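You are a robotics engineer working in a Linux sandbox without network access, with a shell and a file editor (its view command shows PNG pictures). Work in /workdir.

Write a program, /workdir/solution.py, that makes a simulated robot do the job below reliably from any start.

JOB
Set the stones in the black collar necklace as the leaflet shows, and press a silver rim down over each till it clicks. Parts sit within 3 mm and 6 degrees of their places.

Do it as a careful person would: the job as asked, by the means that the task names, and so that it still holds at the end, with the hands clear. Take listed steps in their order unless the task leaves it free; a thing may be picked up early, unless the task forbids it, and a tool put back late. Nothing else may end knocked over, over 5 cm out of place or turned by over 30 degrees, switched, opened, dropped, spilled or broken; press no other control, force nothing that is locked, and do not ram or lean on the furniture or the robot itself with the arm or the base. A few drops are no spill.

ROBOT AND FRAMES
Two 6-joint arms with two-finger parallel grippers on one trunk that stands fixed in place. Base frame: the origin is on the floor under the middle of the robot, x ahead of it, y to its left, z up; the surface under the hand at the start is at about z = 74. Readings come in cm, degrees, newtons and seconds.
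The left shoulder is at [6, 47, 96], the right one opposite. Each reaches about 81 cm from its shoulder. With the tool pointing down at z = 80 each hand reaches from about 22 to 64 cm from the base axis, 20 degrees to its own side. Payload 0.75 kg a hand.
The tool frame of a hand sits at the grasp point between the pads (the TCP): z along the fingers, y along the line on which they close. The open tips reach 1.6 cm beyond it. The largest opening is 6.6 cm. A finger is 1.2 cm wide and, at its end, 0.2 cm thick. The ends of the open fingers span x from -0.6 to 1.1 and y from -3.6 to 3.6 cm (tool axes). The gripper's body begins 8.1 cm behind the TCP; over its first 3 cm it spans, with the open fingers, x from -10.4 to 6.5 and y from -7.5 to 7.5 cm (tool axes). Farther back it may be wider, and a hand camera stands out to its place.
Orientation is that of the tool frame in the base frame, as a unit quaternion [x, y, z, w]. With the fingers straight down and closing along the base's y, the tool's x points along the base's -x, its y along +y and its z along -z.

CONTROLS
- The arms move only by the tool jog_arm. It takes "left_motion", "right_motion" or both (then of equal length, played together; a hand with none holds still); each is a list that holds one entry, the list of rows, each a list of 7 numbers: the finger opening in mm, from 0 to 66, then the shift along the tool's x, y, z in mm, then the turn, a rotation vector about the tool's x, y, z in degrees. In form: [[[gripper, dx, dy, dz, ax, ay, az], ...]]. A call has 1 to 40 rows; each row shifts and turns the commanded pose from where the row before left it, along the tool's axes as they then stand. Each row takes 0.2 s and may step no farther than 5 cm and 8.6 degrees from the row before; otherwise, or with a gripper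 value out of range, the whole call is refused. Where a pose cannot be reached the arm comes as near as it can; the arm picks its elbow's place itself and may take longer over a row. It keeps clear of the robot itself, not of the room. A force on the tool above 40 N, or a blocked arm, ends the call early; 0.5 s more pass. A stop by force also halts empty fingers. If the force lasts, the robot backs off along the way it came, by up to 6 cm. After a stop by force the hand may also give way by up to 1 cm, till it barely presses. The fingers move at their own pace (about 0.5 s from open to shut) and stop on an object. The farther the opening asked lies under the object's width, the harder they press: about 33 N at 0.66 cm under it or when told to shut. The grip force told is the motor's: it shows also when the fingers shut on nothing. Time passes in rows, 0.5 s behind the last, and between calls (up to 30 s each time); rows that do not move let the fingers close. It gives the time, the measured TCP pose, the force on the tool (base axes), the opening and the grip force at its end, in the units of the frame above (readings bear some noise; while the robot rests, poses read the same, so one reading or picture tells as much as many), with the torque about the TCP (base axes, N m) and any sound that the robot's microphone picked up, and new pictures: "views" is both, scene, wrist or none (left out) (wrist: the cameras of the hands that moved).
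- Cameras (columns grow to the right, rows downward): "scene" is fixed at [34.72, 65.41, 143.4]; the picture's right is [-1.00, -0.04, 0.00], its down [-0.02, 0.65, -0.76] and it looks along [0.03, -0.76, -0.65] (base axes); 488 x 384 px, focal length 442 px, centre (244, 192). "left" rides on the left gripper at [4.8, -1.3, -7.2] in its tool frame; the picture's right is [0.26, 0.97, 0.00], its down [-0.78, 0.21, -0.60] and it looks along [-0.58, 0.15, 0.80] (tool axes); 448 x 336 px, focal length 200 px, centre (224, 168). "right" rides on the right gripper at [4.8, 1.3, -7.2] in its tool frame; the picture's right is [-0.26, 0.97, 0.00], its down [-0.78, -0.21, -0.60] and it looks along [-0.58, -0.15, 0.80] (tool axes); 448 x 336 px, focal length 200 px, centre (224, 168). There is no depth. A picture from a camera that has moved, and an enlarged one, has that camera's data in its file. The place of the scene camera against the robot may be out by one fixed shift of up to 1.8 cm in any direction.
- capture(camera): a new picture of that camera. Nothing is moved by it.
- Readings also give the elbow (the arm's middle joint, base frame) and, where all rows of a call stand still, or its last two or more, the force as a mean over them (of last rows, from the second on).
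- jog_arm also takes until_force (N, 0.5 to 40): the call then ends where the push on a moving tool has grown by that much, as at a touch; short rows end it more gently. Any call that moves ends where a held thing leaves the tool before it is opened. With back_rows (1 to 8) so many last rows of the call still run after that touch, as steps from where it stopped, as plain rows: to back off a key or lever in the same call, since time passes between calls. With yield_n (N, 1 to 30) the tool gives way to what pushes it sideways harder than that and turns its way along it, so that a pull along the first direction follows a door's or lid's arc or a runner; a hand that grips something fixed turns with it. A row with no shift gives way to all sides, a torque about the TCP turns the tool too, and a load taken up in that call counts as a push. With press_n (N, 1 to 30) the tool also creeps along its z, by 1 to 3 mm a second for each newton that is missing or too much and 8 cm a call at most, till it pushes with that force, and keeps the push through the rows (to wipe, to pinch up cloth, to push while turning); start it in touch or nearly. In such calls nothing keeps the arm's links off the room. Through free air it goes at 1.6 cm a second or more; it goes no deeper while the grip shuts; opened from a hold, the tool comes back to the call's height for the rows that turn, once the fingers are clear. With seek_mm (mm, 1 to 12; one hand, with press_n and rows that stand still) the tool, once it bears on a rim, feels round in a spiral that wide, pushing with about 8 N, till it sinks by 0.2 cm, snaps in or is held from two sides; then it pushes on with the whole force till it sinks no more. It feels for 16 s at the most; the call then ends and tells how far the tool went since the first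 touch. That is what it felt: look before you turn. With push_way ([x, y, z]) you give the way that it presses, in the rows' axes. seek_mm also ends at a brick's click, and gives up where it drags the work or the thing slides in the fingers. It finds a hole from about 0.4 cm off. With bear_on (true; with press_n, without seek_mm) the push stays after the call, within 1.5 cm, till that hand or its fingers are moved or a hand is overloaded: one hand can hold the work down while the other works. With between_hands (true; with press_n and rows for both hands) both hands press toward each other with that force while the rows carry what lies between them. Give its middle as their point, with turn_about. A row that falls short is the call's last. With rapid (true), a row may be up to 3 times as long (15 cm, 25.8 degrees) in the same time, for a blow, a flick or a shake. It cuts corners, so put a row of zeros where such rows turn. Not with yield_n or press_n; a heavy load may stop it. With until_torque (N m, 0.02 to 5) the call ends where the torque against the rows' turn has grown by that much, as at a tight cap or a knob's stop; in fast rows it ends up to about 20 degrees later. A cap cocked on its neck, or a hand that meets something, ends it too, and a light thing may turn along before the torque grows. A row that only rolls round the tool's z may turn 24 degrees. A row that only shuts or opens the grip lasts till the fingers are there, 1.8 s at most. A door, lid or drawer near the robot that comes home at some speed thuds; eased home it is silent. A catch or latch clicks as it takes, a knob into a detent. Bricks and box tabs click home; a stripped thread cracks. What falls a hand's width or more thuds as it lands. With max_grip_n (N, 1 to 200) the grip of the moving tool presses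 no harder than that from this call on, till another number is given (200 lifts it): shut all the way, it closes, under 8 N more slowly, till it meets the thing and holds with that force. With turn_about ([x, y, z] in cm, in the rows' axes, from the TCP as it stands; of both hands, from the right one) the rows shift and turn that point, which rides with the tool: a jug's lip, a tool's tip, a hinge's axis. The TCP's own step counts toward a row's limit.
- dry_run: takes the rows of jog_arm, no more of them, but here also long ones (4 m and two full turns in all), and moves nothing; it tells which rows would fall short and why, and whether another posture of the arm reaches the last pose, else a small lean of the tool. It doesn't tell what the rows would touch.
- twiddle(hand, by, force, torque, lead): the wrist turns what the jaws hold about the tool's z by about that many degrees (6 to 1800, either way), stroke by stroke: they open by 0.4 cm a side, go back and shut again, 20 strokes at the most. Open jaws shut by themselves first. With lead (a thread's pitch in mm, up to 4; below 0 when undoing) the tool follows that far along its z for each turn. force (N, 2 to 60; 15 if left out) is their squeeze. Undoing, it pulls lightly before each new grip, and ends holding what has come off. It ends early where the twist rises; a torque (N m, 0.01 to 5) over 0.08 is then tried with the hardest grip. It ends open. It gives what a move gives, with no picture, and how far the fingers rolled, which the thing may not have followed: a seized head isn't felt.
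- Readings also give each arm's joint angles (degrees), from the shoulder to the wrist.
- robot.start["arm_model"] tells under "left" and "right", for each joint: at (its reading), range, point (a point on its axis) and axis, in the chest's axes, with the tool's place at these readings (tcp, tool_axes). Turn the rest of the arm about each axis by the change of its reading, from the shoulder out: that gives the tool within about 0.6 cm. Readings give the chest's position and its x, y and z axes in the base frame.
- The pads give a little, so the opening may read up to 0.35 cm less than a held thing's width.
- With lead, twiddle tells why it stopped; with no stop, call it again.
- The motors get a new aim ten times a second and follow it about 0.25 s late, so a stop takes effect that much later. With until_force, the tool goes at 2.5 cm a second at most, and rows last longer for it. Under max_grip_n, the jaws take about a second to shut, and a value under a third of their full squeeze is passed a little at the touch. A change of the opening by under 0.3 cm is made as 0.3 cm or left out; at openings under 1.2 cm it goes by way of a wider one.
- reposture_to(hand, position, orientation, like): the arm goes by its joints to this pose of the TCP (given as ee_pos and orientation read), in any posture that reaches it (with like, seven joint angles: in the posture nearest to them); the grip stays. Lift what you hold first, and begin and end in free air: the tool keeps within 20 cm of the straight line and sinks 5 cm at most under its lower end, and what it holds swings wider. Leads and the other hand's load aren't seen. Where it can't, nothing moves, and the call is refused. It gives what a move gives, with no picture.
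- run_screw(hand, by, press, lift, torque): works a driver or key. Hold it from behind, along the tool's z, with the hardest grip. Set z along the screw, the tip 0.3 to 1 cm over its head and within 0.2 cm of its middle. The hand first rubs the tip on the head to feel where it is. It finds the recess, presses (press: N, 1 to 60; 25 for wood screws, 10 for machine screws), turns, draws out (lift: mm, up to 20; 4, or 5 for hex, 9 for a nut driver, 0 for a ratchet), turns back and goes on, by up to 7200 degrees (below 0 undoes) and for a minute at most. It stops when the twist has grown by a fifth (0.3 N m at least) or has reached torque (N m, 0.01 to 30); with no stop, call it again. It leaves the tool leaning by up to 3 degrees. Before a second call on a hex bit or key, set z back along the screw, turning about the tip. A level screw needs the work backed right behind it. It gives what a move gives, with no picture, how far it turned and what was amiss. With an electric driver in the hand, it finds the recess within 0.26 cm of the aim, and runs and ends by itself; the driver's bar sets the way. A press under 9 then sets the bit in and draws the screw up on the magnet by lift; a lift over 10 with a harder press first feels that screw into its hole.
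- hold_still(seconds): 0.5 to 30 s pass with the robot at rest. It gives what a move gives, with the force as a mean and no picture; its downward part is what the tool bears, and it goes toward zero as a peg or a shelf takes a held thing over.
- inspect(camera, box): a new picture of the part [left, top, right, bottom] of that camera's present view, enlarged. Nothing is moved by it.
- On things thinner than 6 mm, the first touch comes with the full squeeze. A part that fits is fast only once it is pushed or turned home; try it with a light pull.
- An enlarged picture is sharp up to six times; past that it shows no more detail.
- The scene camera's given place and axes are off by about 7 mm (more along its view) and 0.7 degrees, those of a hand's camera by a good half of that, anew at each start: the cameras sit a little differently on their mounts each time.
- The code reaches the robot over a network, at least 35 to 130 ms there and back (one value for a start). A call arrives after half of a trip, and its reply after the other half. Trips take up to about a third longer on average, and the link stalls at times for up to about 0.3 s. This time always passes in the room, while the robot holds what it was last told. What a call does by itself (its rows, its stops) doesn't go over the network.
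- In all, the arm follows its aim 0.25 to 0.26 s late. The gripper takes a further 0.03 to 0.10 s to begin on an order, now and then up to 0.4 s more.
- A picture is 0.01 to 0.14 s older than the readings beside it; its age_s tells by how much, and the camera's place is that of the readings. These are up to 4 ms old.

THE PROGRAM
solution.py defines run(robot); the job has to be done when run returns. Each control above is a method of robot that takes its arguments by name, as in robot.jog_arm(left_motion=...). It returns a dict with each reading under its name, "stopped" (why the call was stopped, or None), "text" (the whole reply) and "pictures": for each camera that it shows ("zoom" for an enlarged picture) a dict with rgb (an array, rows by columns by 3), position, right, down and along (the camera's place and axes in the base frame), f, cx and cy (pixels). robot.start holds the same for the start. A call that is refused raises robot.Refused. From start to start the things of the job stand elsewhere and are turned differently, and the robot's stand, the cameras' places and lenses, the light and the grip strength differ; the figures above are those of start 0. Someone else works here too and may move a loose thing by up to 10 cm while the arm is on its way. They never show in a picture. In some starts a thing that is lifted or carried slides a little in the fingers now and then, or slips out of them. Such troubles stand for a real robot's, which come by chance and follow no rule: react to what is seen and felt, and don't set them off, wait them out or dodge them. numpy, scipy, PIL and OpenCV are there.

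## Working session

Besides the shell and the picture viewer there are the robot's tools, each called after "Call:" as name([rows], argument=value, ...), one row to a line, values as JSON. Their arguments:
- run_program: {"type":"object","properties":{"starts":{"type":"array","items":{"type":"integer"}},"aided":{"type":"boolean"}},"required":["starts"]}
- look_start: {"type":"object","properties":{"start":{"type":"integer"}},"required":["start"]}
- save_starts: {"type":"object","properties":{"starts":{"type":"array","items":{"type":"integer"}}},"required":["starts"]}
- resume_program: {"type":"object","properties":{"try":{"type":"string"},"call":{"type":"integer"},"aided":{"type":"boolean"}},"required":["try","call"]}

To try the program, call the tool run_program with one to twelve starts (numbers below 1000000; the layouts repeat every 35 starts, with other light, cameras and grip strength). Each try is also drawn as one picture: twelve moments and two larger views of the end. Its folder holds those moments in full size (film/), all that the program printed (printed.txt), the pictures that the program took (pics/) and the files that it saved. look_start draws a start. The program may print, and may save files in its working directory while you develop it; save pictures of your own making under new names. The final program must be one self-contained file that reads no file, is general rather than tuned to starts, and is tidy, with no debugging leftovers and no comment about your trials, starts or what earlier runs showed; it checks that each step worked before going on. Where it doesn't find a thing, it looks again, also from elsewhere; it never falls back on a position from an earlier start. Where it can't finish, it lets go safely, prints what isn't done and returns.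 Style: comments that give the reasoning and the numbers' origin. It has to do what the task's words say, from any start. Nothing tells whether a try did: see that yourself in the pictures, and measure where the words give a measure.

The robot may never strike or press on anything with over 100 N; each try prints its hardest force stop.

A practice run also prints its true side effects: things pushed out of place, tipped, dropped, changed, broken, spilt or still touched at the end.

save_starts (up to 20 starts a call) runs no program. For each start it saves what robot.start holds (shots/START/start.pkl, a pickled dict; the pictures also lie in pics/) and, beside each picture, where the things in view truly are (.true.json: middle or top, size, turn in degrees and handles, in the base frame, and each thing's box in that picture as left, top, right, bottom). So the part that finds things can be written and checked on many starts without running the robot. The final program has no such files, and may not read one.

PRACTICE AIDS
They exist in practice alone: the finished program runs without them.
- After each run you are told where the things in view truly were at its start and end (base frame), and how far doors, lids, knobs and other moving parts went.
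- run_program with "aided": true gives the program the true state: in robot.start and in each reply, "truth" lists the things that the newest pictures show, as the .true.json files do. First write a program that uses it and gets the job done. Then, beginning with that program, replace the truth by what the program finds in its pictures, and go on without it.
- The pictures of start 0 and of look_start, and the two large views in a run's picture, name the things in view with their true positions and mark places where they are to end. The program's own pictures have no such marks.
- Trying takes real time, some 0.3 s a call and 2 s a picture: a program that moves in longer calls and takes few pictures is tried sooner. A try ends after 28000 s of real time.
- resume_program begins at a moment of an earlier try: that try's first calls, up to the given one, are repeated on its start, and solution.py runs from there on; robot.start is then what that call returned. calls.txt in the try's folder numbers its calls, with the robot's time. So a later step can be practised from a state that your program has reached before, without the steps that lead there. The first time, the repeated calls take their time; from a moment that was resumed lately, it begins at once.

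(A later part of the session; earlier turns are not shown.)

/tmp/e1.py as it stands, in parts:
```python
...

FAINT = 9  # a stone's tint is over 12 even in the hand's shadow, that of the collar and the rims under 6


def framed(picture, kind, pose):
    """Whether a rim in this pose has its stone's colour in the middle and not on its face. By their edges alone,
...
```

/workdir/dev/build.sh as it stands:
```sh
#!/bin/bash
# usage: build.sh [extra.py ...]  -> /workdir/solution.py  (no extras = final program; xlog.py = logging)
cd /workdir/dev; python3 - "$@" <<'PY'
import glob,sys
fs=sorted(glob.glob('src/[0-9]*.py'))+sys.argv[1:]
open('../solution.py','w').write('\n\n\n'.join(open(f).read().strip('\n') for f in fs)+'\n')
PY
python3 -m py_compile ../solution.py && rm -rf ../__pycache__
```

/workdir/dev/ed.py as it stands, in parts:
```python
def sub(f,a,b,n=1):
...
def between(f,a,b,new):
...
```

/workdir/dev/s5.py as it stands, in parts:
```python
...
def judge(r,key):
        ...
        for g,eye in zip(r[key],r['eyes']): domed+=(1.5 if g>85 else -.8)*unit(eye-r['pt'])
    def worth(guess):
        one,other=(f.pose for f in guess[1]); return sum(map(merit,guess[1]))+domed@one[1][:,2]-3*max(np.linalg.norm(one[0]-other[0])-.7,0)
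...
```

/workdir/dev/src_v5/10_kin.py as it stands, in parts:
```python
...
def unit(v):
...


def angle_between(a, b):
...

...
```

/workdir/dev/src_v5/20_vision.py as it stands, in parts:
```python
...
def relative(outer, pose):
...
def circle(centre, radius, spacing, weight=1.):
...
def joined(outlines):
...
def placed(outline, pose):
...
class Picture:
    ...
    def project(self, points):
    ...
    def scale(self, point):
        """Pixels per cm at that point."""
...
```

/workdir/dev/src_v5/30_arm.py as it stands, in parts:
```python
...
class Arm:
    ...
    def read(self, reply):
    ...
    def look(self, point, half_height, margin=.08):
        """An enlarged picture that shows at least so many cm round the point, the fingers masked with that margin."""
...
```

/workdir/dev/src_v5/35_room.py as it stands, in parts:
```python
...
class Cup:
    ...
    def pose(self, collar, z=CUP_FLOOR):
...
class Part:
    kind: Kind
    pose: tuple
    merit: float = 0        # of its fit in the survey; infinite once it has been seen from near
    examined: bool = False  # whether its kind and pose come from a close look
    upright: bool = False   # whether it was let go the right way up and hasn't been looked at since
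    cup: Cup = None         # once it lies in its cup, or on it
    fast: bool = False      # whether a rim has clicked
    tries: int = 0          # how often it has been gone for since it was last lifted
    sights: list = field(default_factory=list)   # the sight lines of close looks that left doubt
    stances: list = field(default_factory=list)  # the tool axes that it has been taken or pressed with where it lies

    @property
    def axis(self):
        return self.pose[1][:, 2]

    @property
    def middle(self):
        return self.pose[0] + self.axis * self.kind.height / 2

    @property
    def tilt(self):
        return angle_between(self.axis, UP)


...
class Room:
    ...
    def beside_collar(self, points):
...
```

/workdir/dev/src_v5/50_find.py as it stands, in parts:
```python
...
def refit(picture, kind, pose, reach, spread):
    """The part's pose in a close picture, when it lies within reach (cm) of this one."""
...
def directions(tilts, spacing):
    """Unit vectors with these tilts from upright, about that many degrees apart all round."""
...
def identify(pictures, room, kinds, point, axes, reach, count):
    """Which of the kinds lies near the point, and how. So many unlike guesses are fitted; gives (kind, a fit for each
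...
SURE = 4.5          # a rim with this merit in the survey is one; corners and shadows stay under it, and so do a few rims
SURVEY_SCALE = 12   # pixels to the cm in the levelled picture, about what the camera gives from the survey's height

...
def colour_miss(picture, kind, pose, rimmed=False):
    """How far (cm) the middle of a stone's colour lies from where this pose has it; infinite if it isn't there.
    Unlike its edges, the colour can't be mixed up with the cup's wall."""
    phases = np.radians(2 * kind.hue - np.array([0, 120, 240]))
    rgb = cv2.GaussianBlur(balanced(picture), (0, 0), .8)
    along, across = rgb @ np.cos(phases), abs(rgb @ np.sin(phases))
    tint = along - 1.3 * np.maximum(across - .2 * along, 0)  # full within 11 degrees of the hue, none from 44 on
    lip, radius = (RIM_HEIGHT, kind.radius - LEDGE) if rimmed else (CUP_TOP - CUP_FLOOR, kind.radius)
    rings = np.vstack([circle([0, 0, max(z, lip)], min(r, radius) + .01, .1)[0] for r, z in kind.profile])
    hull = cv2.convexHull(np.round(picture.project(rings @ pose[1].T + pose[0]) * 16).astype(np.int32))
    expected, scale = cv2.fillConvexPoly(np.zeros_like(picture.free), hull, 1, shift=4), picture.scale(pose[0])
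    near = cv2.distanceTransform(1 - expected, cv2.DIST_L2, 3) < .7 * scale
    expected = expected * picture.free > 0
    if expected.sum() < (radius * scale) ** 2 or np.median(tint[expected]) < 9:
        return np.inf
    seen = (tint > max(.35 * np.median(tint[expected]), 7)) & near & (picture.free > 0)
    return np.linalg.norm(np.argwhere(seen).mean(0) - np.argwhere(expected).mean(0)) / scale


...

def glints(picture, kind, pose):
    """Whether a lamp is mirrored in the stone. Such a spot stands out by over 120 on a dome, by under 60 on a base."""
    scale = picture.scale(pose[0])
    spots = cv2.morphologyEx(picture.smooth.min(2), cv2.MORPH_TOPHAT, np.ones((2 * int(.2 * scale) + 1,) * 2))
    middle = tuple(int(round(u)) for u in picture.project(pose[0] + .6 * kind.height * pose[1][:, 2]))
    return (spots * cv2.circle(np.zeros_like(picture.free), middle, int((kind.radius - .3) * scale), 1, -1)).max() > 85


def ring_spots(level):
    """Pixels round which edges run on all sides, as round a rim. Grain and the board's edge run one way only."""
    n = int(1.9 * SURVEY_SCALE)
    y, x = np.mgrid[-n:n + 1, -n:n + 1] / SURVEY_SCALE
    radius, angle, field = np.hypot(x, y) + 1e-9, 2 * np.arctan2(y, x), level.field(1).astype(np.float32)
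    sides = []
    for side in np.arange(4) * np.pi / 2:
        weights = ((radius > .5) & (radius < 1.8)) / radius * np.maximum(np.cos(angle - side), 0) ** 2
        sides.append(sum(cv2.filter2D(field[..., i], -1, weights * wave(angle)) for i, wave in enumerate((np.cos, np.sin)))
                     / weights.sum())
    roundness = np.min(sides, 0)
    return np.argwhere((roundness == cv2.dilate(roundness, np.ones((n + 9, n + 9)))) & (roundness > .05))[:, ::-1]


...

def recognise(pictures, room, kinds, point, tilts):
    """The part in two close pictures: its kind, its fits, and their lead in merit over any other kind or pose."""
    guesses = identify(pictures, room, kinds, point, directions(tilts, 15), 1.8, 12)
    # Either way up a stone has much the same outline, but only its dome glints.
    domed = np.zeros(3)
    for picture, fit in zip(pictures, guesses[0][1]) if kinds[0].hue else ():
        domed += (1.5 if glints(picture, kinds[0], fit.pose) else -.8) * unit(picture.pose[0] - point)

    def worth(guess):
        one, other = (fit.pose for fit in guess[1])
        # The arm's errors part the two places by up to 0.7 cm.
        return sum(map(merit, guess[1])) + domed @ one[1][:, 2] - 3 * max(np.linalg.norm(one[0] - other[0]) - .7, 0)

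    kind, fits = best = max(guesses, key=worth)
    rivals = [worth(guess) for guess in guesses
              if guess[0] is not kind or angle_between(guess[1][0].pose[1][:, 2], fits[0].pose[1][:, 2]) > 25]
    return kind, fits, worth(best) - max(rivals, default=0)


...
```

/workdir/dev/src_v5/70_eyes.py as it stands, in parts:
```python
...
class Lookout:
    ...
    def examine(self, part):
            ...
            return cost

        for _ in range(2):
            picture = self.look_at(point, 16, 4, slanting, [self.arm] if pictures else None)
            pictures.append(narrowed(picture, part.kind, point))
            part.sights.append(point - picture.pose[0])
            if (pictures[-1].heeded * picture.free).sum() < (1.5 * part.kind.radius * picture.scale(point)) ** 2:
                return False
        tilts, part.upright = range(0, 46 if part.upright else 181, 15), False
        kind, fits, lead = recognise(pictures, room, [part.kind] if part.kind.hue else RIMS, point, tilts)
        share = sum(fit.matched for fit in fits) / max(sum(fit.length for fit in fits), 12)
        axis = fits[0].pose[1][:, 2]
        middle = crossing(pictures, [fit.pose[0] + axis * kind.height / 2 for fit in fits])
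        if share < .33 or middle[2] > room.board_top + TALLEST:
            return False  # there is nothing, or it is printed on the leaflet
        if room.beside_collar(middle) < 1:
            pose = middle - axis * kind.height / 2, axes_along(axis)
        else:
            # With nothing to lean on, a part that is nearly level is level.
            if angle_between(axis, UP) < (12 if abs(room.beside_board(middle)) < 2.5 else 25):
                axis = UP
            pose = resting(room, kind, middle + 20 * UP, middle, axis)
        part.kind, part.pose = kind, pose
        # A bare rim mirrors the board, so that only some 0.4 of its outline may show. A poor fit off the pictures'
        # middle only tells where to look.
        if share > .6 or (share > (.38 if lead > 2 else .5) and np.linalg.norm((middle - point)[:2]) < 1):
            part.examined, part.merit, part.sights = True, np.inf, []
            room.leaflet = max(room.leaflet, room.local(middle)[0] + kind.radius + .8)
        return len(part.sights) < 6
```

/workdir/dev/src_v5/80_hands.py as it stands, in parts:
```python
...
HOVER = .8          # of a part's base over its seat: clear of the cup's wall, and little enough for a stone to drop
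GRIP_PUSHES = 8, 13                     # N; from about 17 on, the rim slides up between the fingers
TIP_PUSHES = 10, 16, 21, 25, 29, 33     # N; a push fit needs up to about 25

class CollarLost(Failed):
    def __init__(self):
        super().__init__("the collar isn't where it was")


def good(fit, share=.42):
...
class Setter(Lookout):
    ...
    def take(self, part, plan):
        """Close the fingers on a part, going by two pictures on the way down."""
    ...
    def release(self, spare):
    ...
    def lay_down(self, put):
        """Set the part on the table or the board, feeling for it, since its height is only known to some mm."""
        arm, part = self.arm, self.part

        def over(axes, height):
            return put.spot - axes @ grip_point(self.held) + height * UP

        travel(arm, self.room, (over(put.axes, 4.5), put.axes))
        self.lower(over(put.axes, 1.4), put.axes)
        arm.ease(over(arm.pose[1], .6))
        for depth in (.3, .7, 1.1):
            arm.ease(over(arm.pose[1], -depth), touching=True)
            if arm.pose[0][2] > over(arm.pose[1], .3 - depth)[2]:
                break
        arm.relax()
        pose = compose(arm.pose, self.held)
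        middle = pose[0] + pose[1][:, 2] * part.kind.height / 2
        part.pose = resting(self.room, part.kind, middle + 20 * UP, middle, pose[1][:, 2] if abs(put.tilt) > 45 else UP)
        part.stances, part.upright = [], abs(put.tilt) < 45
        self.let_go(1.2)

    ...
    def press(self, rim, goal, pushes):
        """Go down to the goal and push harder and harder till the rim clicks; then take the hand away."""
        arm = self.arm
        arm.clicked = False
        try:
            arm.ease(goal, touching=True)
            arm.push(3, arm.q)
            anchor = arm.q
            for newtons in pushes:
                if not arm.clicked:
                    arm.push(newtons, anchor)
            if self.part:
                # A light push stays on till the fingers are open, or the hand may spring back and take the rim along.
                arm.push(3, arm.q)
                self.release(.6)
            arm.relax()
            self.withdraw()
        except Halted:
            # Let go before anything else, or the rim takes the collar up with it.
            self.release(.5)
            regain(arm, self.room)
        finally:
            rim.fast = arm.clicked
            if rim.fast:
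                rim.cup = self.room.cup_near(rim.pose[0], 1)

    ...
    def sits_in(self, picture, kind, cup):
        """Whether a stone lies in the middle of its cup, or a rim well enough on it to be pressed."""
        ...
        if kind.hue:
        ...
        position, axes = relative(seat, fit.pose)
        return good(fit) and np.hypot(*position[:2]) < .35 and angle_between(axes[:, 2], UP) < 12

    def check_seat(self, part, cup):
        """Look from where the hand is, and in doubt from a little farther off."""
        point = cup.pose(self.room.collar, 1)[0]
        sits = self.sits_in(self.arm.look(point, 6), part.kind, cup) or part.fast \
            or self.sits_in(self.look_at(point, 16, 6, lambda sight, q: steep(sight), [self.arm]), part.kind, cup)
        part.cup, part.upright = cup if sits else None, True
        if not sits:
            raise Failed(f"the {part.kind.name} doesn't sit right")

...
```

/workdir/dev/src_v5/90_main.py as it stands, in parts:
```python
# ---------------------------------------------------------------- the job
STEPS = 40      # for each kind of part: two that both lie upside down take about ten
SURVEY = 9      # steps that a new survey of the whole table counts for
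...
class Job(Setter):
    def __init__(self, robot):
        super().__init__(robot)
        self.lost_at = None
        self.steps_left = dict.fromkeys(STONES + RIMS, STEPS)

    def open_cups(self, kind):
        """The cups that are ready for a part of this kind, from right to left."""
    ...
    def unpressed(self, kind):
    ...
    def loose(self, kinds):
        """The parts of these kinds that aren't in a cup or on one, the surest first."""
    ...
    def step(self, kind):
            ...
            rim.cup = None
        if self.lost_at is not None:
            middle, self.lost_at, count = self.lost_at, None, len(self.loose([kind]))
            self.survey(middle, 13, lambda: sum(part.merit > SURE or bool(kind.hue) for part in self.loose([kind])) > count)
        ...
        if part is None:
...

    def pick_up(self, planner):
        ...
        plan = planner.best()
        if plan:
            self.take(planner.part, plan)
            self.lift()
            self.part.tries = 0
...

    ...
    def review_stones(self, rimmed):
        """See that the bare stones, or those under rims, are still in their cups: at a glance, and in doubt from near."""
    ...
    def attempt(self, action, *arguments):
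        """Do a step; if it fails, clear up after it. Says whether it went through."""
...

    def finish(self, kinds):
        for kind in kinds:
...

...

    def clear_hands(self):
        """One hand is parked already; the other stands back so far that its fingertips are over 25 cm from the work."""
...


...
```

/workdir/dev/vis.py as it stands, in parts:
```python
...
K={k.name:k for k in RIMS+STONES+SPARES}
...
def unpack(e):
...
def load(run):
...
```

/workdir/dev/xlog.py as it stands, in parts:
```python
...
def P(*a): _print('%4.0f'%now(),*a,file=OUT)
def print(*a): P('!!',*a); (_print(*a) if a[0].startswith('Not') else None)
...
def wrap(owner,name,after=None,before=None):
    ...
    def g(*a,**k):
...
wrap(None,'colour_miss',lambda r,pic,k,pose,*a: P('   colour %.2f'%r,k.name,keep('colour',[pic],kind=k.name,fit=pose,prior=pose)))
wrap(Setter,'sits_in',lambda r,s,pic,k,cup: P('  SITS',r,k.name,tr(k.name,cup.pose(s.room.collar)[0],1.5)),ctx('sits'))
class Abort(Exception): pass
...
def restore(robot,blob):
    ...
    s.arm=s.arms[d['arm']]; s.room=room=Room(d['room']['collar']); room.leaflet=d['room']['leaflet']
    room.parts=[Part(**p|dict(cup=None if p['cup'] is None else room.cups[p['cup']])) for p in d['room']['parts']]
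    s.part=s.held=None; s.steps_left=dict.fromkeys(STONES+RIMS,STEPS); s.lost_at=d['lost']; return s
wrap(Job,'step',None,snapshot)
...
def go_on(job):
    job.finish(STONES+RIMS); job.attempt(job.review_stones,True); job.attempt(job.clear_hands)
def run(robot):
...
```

```bash
cd /workdir/dev; cat >> /tmp/e1.py <<'E'
sub(F,"np.median(tint[expected]) < 9:","np.median(tint[expected]) < FAINT:")
sub(F,"FAINT = 9  # a stone's tint is over 12 even in the hand's shadow, that of the collar and the rims under 6\n\n\n","")
sub(F,"SURVEY_SCALE = 12 ","FAINT = 9           # a stone's tint is over 12 even in the hand's shadow; an empty cup's is under 6\nSURVEY_SCALE = 12 ")
between(F,'def glints(','def ring_spots','''def glints(picture, kind, pose):
    """Whether a lamp is mirrored in the face that a stone turns to the camera. Such a spot stands out by over 120 on
    a dome and by under 50 on a base. The wall mirrors a streak either way up, so it is left out."""
    radius, domed = kind.radius - .25, (picture.pose[0] - pose[0]) @ pose[1][:, 2] > 0
    rings = ((SHOULDER_HEIGHT, radius), (kind.height, radius / 2)) if domed else ((0, radius),)
    pixels = picture.project(placed(joined(circle(z * UP, r, .1) for z, r in rings), pose)[0])
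    face = cv2.fillConvexPoly(np.zeros_like(picture.free), cv2.convexHull(pixels.round().astype(np.int32)), 1)
    spots = cv2.morphologyEx(picture.smooth.min(2), cv2.MORPH_TOPHAT, np.ones((2 * int(.2 * picture.scale(pose[0])) + 1,) * 2))
    return (spots * face).max() > 80


''')
between(F,'def recognise(','    def worth(','''def recognise(pictures, room, kinds, point):
    """The part in two close pictures: its kind, its fits, and their lead in merit over any other kind or pose."""
    guesses = identify(pictures, room, kinds, point, directions(range(0, 181, 15), 15), 1.8, 12)
    # Either way up a stone has much the same outline, but only its dome glints: the hand may shade one view, not both.
    domed = np.zeros(3)
    if kinds[0].hue:
        shines = np.array([glints(picture, kinds[0], fit.pose) for picture, fit in zip(pictures, guesses[0][1])])
        domed = (2 * shines - 1.1 * (not shines.any())) @ unit([picture.pose[0] - point for picture in pictures])

''')
F='src/70_eyes.py'
sub(F,"        tilts, part.upright = range(0, 46 if part.upright else 181, 15), False\n","")
sub(F,"else RIMS, point, tilts)","else RIMS, point)")
sub(F,"        if room.beside_collar(middle) < 1:\n","        on_collar = room.beside_collar(middle) < 1\n        if on_collar:\n")
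sub(F,"on_collar = room.beside_collar(middle) < 1\n        if on_collar:","by_collar = room.beside_collar(middle) < 1\n        if by_collar:")
between(F,"        # A bare rim mirrors the board","            part.examined, part.merit, part.sights = True",'''        # A rim mirrors the wood, so that only some 0.4 of its outline may show; but among the cups as much fits by
        # chance. A poor fit off the pictures' middle only tells where to look.
        enough = .6 if np.linalg.norm((middle - point)[:2]) > 1 else .5 if lead < 2 or by_collar else .38
        if share > enough and lead > 1:
''')
sub('src/35_room.py',"    upright: bool = False   # whether it was let go the right way up and hasn't been looked at since\n","")
F='src/80_hands.py'
sub(F,"        part.stances, part.upright = [], abs(put.tilt) < 45\n","        part.stances = []\n")
sub(F,"        part.cup, part.upright = cup if sits else None, True\n","        part.cup = cup if sits else None\n")
between(F,"GRIP_PUSHES =","\n\n\nclass CollarLost",'''GRIP_PUSHES = (7,)                  # N; from about 13 on, a rim that has caught on its cup slides in the fingers
TIP_PUSHES = 10, 16, 21, 25, 28     # N; a push fit needs up to about 25, and with friction 30 would read as a stop''')
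between(F,"        return good(fit) and np.hypot(*position[:2]) < .35","\n\n    def check_seat",'''        # A rim that rests on its cup is seen within 0.25 cm of the middle, one that is cocked from 0.37 on.
        return good(fit) and np.hypot(*position[:2]) < .31 and angle_between(axes[:, 2], UP) < 12 \\
            and framed(picture, kind, fit.pose)''')
sub(F,"                self.release(.6)\n","                self.release(.8)\n")
F='src/90_main.py'
sub(F,"STEPS = 40      # for each kind of part: two that both lie upside down take about ten","STEPS = 48      # for each kind of part: two that both lie upside down take about fifteen")
sub(F,"        self.lost_at = None\n        self.steps_left","        self.lost_at = None     # where a part was last known that isn't there any more\n        self.reviewed = False   # whether the stones have been seen in their cups since a part was last taken\n        self.steps_left")
sub(F,"        if self.lost_at is not None:\n            middle,","""        # A rim is only put over a stone that is known to be there; but one that lies on the collar would hide it.
        if kind in RIMS and not self.reviewed and all(self.room.beside_collar(rim.middle) > 0 for rim in self.loose(RIMS)):
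            self.reviewed = True
            return self.review_stones(False)
        if self.lost_at is not None:
            middle,""")
sub(F,"        if plan:\n            self.take(","        if plan:\n            self.reviewed = False\n            self.take(")
between(F,"    def finish(self, kinds):","    def clear_hands",'''    def next_kind(self):
        """The leaflet's order: the stones from the middle outward, and then the rims in the same way."""
        return next((kind for kind in STONES + RIMS
                     if (self.open_cups(kind) or self.unpressed(kind)) and self.steps_left[kind] > 0), None)

    def work(self):
        if not any(self.attempt(self.get_ready) for _ in range(2)):
            return
        self.attempt(self.survey, self.room.collar[0], 46, self.all_seen, False)
        while kind := self.next_kind():
            self.steps_left[kind] -= 1
            self.attempt(self.step, kind)
        self.attempt(self.review_stones, True)

''')
F='xlog.py'
sub(F,"    job.finish(STONES+RIMS); job.attempt(job.review_stones,True)","    while kind:=job.next_kind(): job.steps_left[kind]-=1; job.attempt(job.step,kind)\n    job.attempt(job.review_stones,True)")
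sub(F,"s.part=s.held=None;","s.part=s.held=None; s.reviewed=False;")
sub(F,"Part(**p|dict(cup","Part(**{k:v for k,v in p.items() if k!='upright'}|dict(cup")
sub(F,"wrap(Setter,'sits_in'","wrap(None,'framed',lambda r,*a: r or P('   NOT FRAMED'))\nwrap(Setter,'sits_in'")
E
python3 /tmp/e1.py && grep -n upright src/*.py; python3 --version; cat > s7.py <<'E'
from vis import *
o=pickle.load(open('s2.pkl','rb')); run=None; res=[]
for r in o:
    if r[0]!=run: run=r[0]; L=load(run)
    e=L[r[1]]; p=unpack(e['pics'][0]); k=RIMS[r[3]]; seat=e['prior']
    f=refit(p,k,seat,.8,[.4,.4,.1,5,5,5]); pos,ax=relative(seat,f.pose)
    ok=good(f) and np.hypot(*pos[:2])<.31 and framed(p,k,f.pose)
    if bool(ok)!=bool(r[2]): print(r[:4],np.round(r[4:],2),ok)
# recognition with the new rule
D=pickle.load(open('s4.pkl','rb')); leads={}
for r in D:
    if 'new' not in r: continue
    G=[(K[n],[Fit(p,None,l,m) for p,l,m in fs]) for n,fs in r['guesses']]; sh=np.array(r['new'])>80
    domed=(2*sh-1.1*(not sh.any()))@unit([e-r['pt'] for e in r['eyes']])
    def worth(guess):
        one,other=(f.pose for f in guess[1]); return sum(map(merit,guess[1]))+domed@one[1][:,2]-3*max(np.linalg.norm(one[0]-other[0])-.7,0)
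    kind,fits=best=max(G,key=worth); T=angle_between(fits[0].pose[1][:,2],UP)
    lead=worth(best)-max([worth(g) for g in G if angle_between(g[1][0].pose[1][:,2],fits[0].pose[1][:,2])>25],default=0)
    if abs(T-r['T'])>30 or lead<2: print(r['run'],r['i'],'T%.0f'%T,r['T'],'lead %.1f'%lead,sh,r['on'])
E
python3 s7.py
```

```text
src/35_room.py:128:        """Everything on the table and the board as upright cylinders: x, y, top and radius."""
src/50_find.py:43:    """Unit vectors with these tilts from upright, about that many degrees apart all round."""
src/60_plan.py:159:            upright = part.axis @ tool_axes(headings, 0)
src/60_plan.py:161:                leans = wrapped(slant - slant_of(upright))
src/60_plan.py:170:                extra = (upright[:, 1] / .08) ** 2 + np.where((leans < LEAN_RANGE[0]) | (leans > LEAN_RANGE[1]), np.inf, 0)
Python 3.13.15
('028_start18', 168, 1, 2) [ 0.69  0.39  0.2   1.77 36.66  0.06 12.92] False
('028_start18', 169, 1, 2) [ 0.65  0.44 -0.    1.47 59.39  0.   16.49] False
('028_start22', 164, 1, 2) [ 0.47  0.83  0.01  0.71 54.53  0.74 12.58] False
('028_start22', 165, 1, 2) [ 0.39  0.91  0.04  0.9  57.16  0.   16.43] False
('028_start22', 220, 1, 3) [ 0.69  0.37  0.15  2.74 12.14  0.   12.52] False
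('028_start22', 221, 1, 3) [ 0.69  0.4   0.03  2.13 28.04  0.   16.75] False
('029_start42', 171, 1, 2) [ 0.56  0.64  0.14  1.64 73.37  0.   12.92] False
('029_start42', 172, 1, 2) [ 0.42  0.87 -0.08  2.82 51.03  0.05 16.11] False
('035_start37', 214, 1, 3) [ 0.73  0.38  0.14  2.55 16.92  0.   13.45] False
('035_start37', 215, 1, 3) [ 0.7   0.37  0.11  0.27 25.34  0.   16.69] False
('035_start48', 181, 1, 2) [ 0.49  0.21  0.05  0.41 89.56  0.52 12.8 ] False
('035_start48', 188, 1, 2) [ 0.5   0.27  0.2   2.77 57.61  0.52 14.69] False
('035_start48', 196, 1, 2) [ 0.42  0.53  0.31  1.89  2.72  0.01 14.58] False
('035_start48', 197, 1, 2) [ 0.42  0.41 -0.09  0.14  5.27  0.07 15.26] False
('035_start65', 102, 1, 0) [ 0.53  0.16 -0.05  0.76 49.9   0.32 12.04] False
('035_start65', 106, 1, 0) [ 0.63  0.72  0.21  2.37 39.31  0.   15.03] False
('035_start65', 107, 1, 0) [ 0.6   0.69  0.06  4.16 45.06  0.   15.5 ] False
('035_start67', 203, 1, 3) [ 0.78  0.68  0.12  0.77 21.11  0.   13.32] False
035_start57 83 T88 90 lead 1.7 [False False] False
035_start57 159 T141 167 lead 0.6 [False False] True
```

```bash
cd /workdir/dev; cp -r src src_v6; ./build.sh xlog.py; python3 -c "import ast;ast.parse(open('../solution.py').read())"; cat rep.sh
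```

```text
#!/bin/bash
# short report of a run's logs
for d in /workdir/runs/$1_start*; do echo "== ${d##*/} $(tail -1 $d/out.txt | cut -c1-60)"; grep -E "LAY|!!|HALT|SITS False|NOWAY|examined (False|True False)|tips False|Error" $d/out.txt | sed 's/Trying again: //' | cut -c1-${2:-130}; done
```

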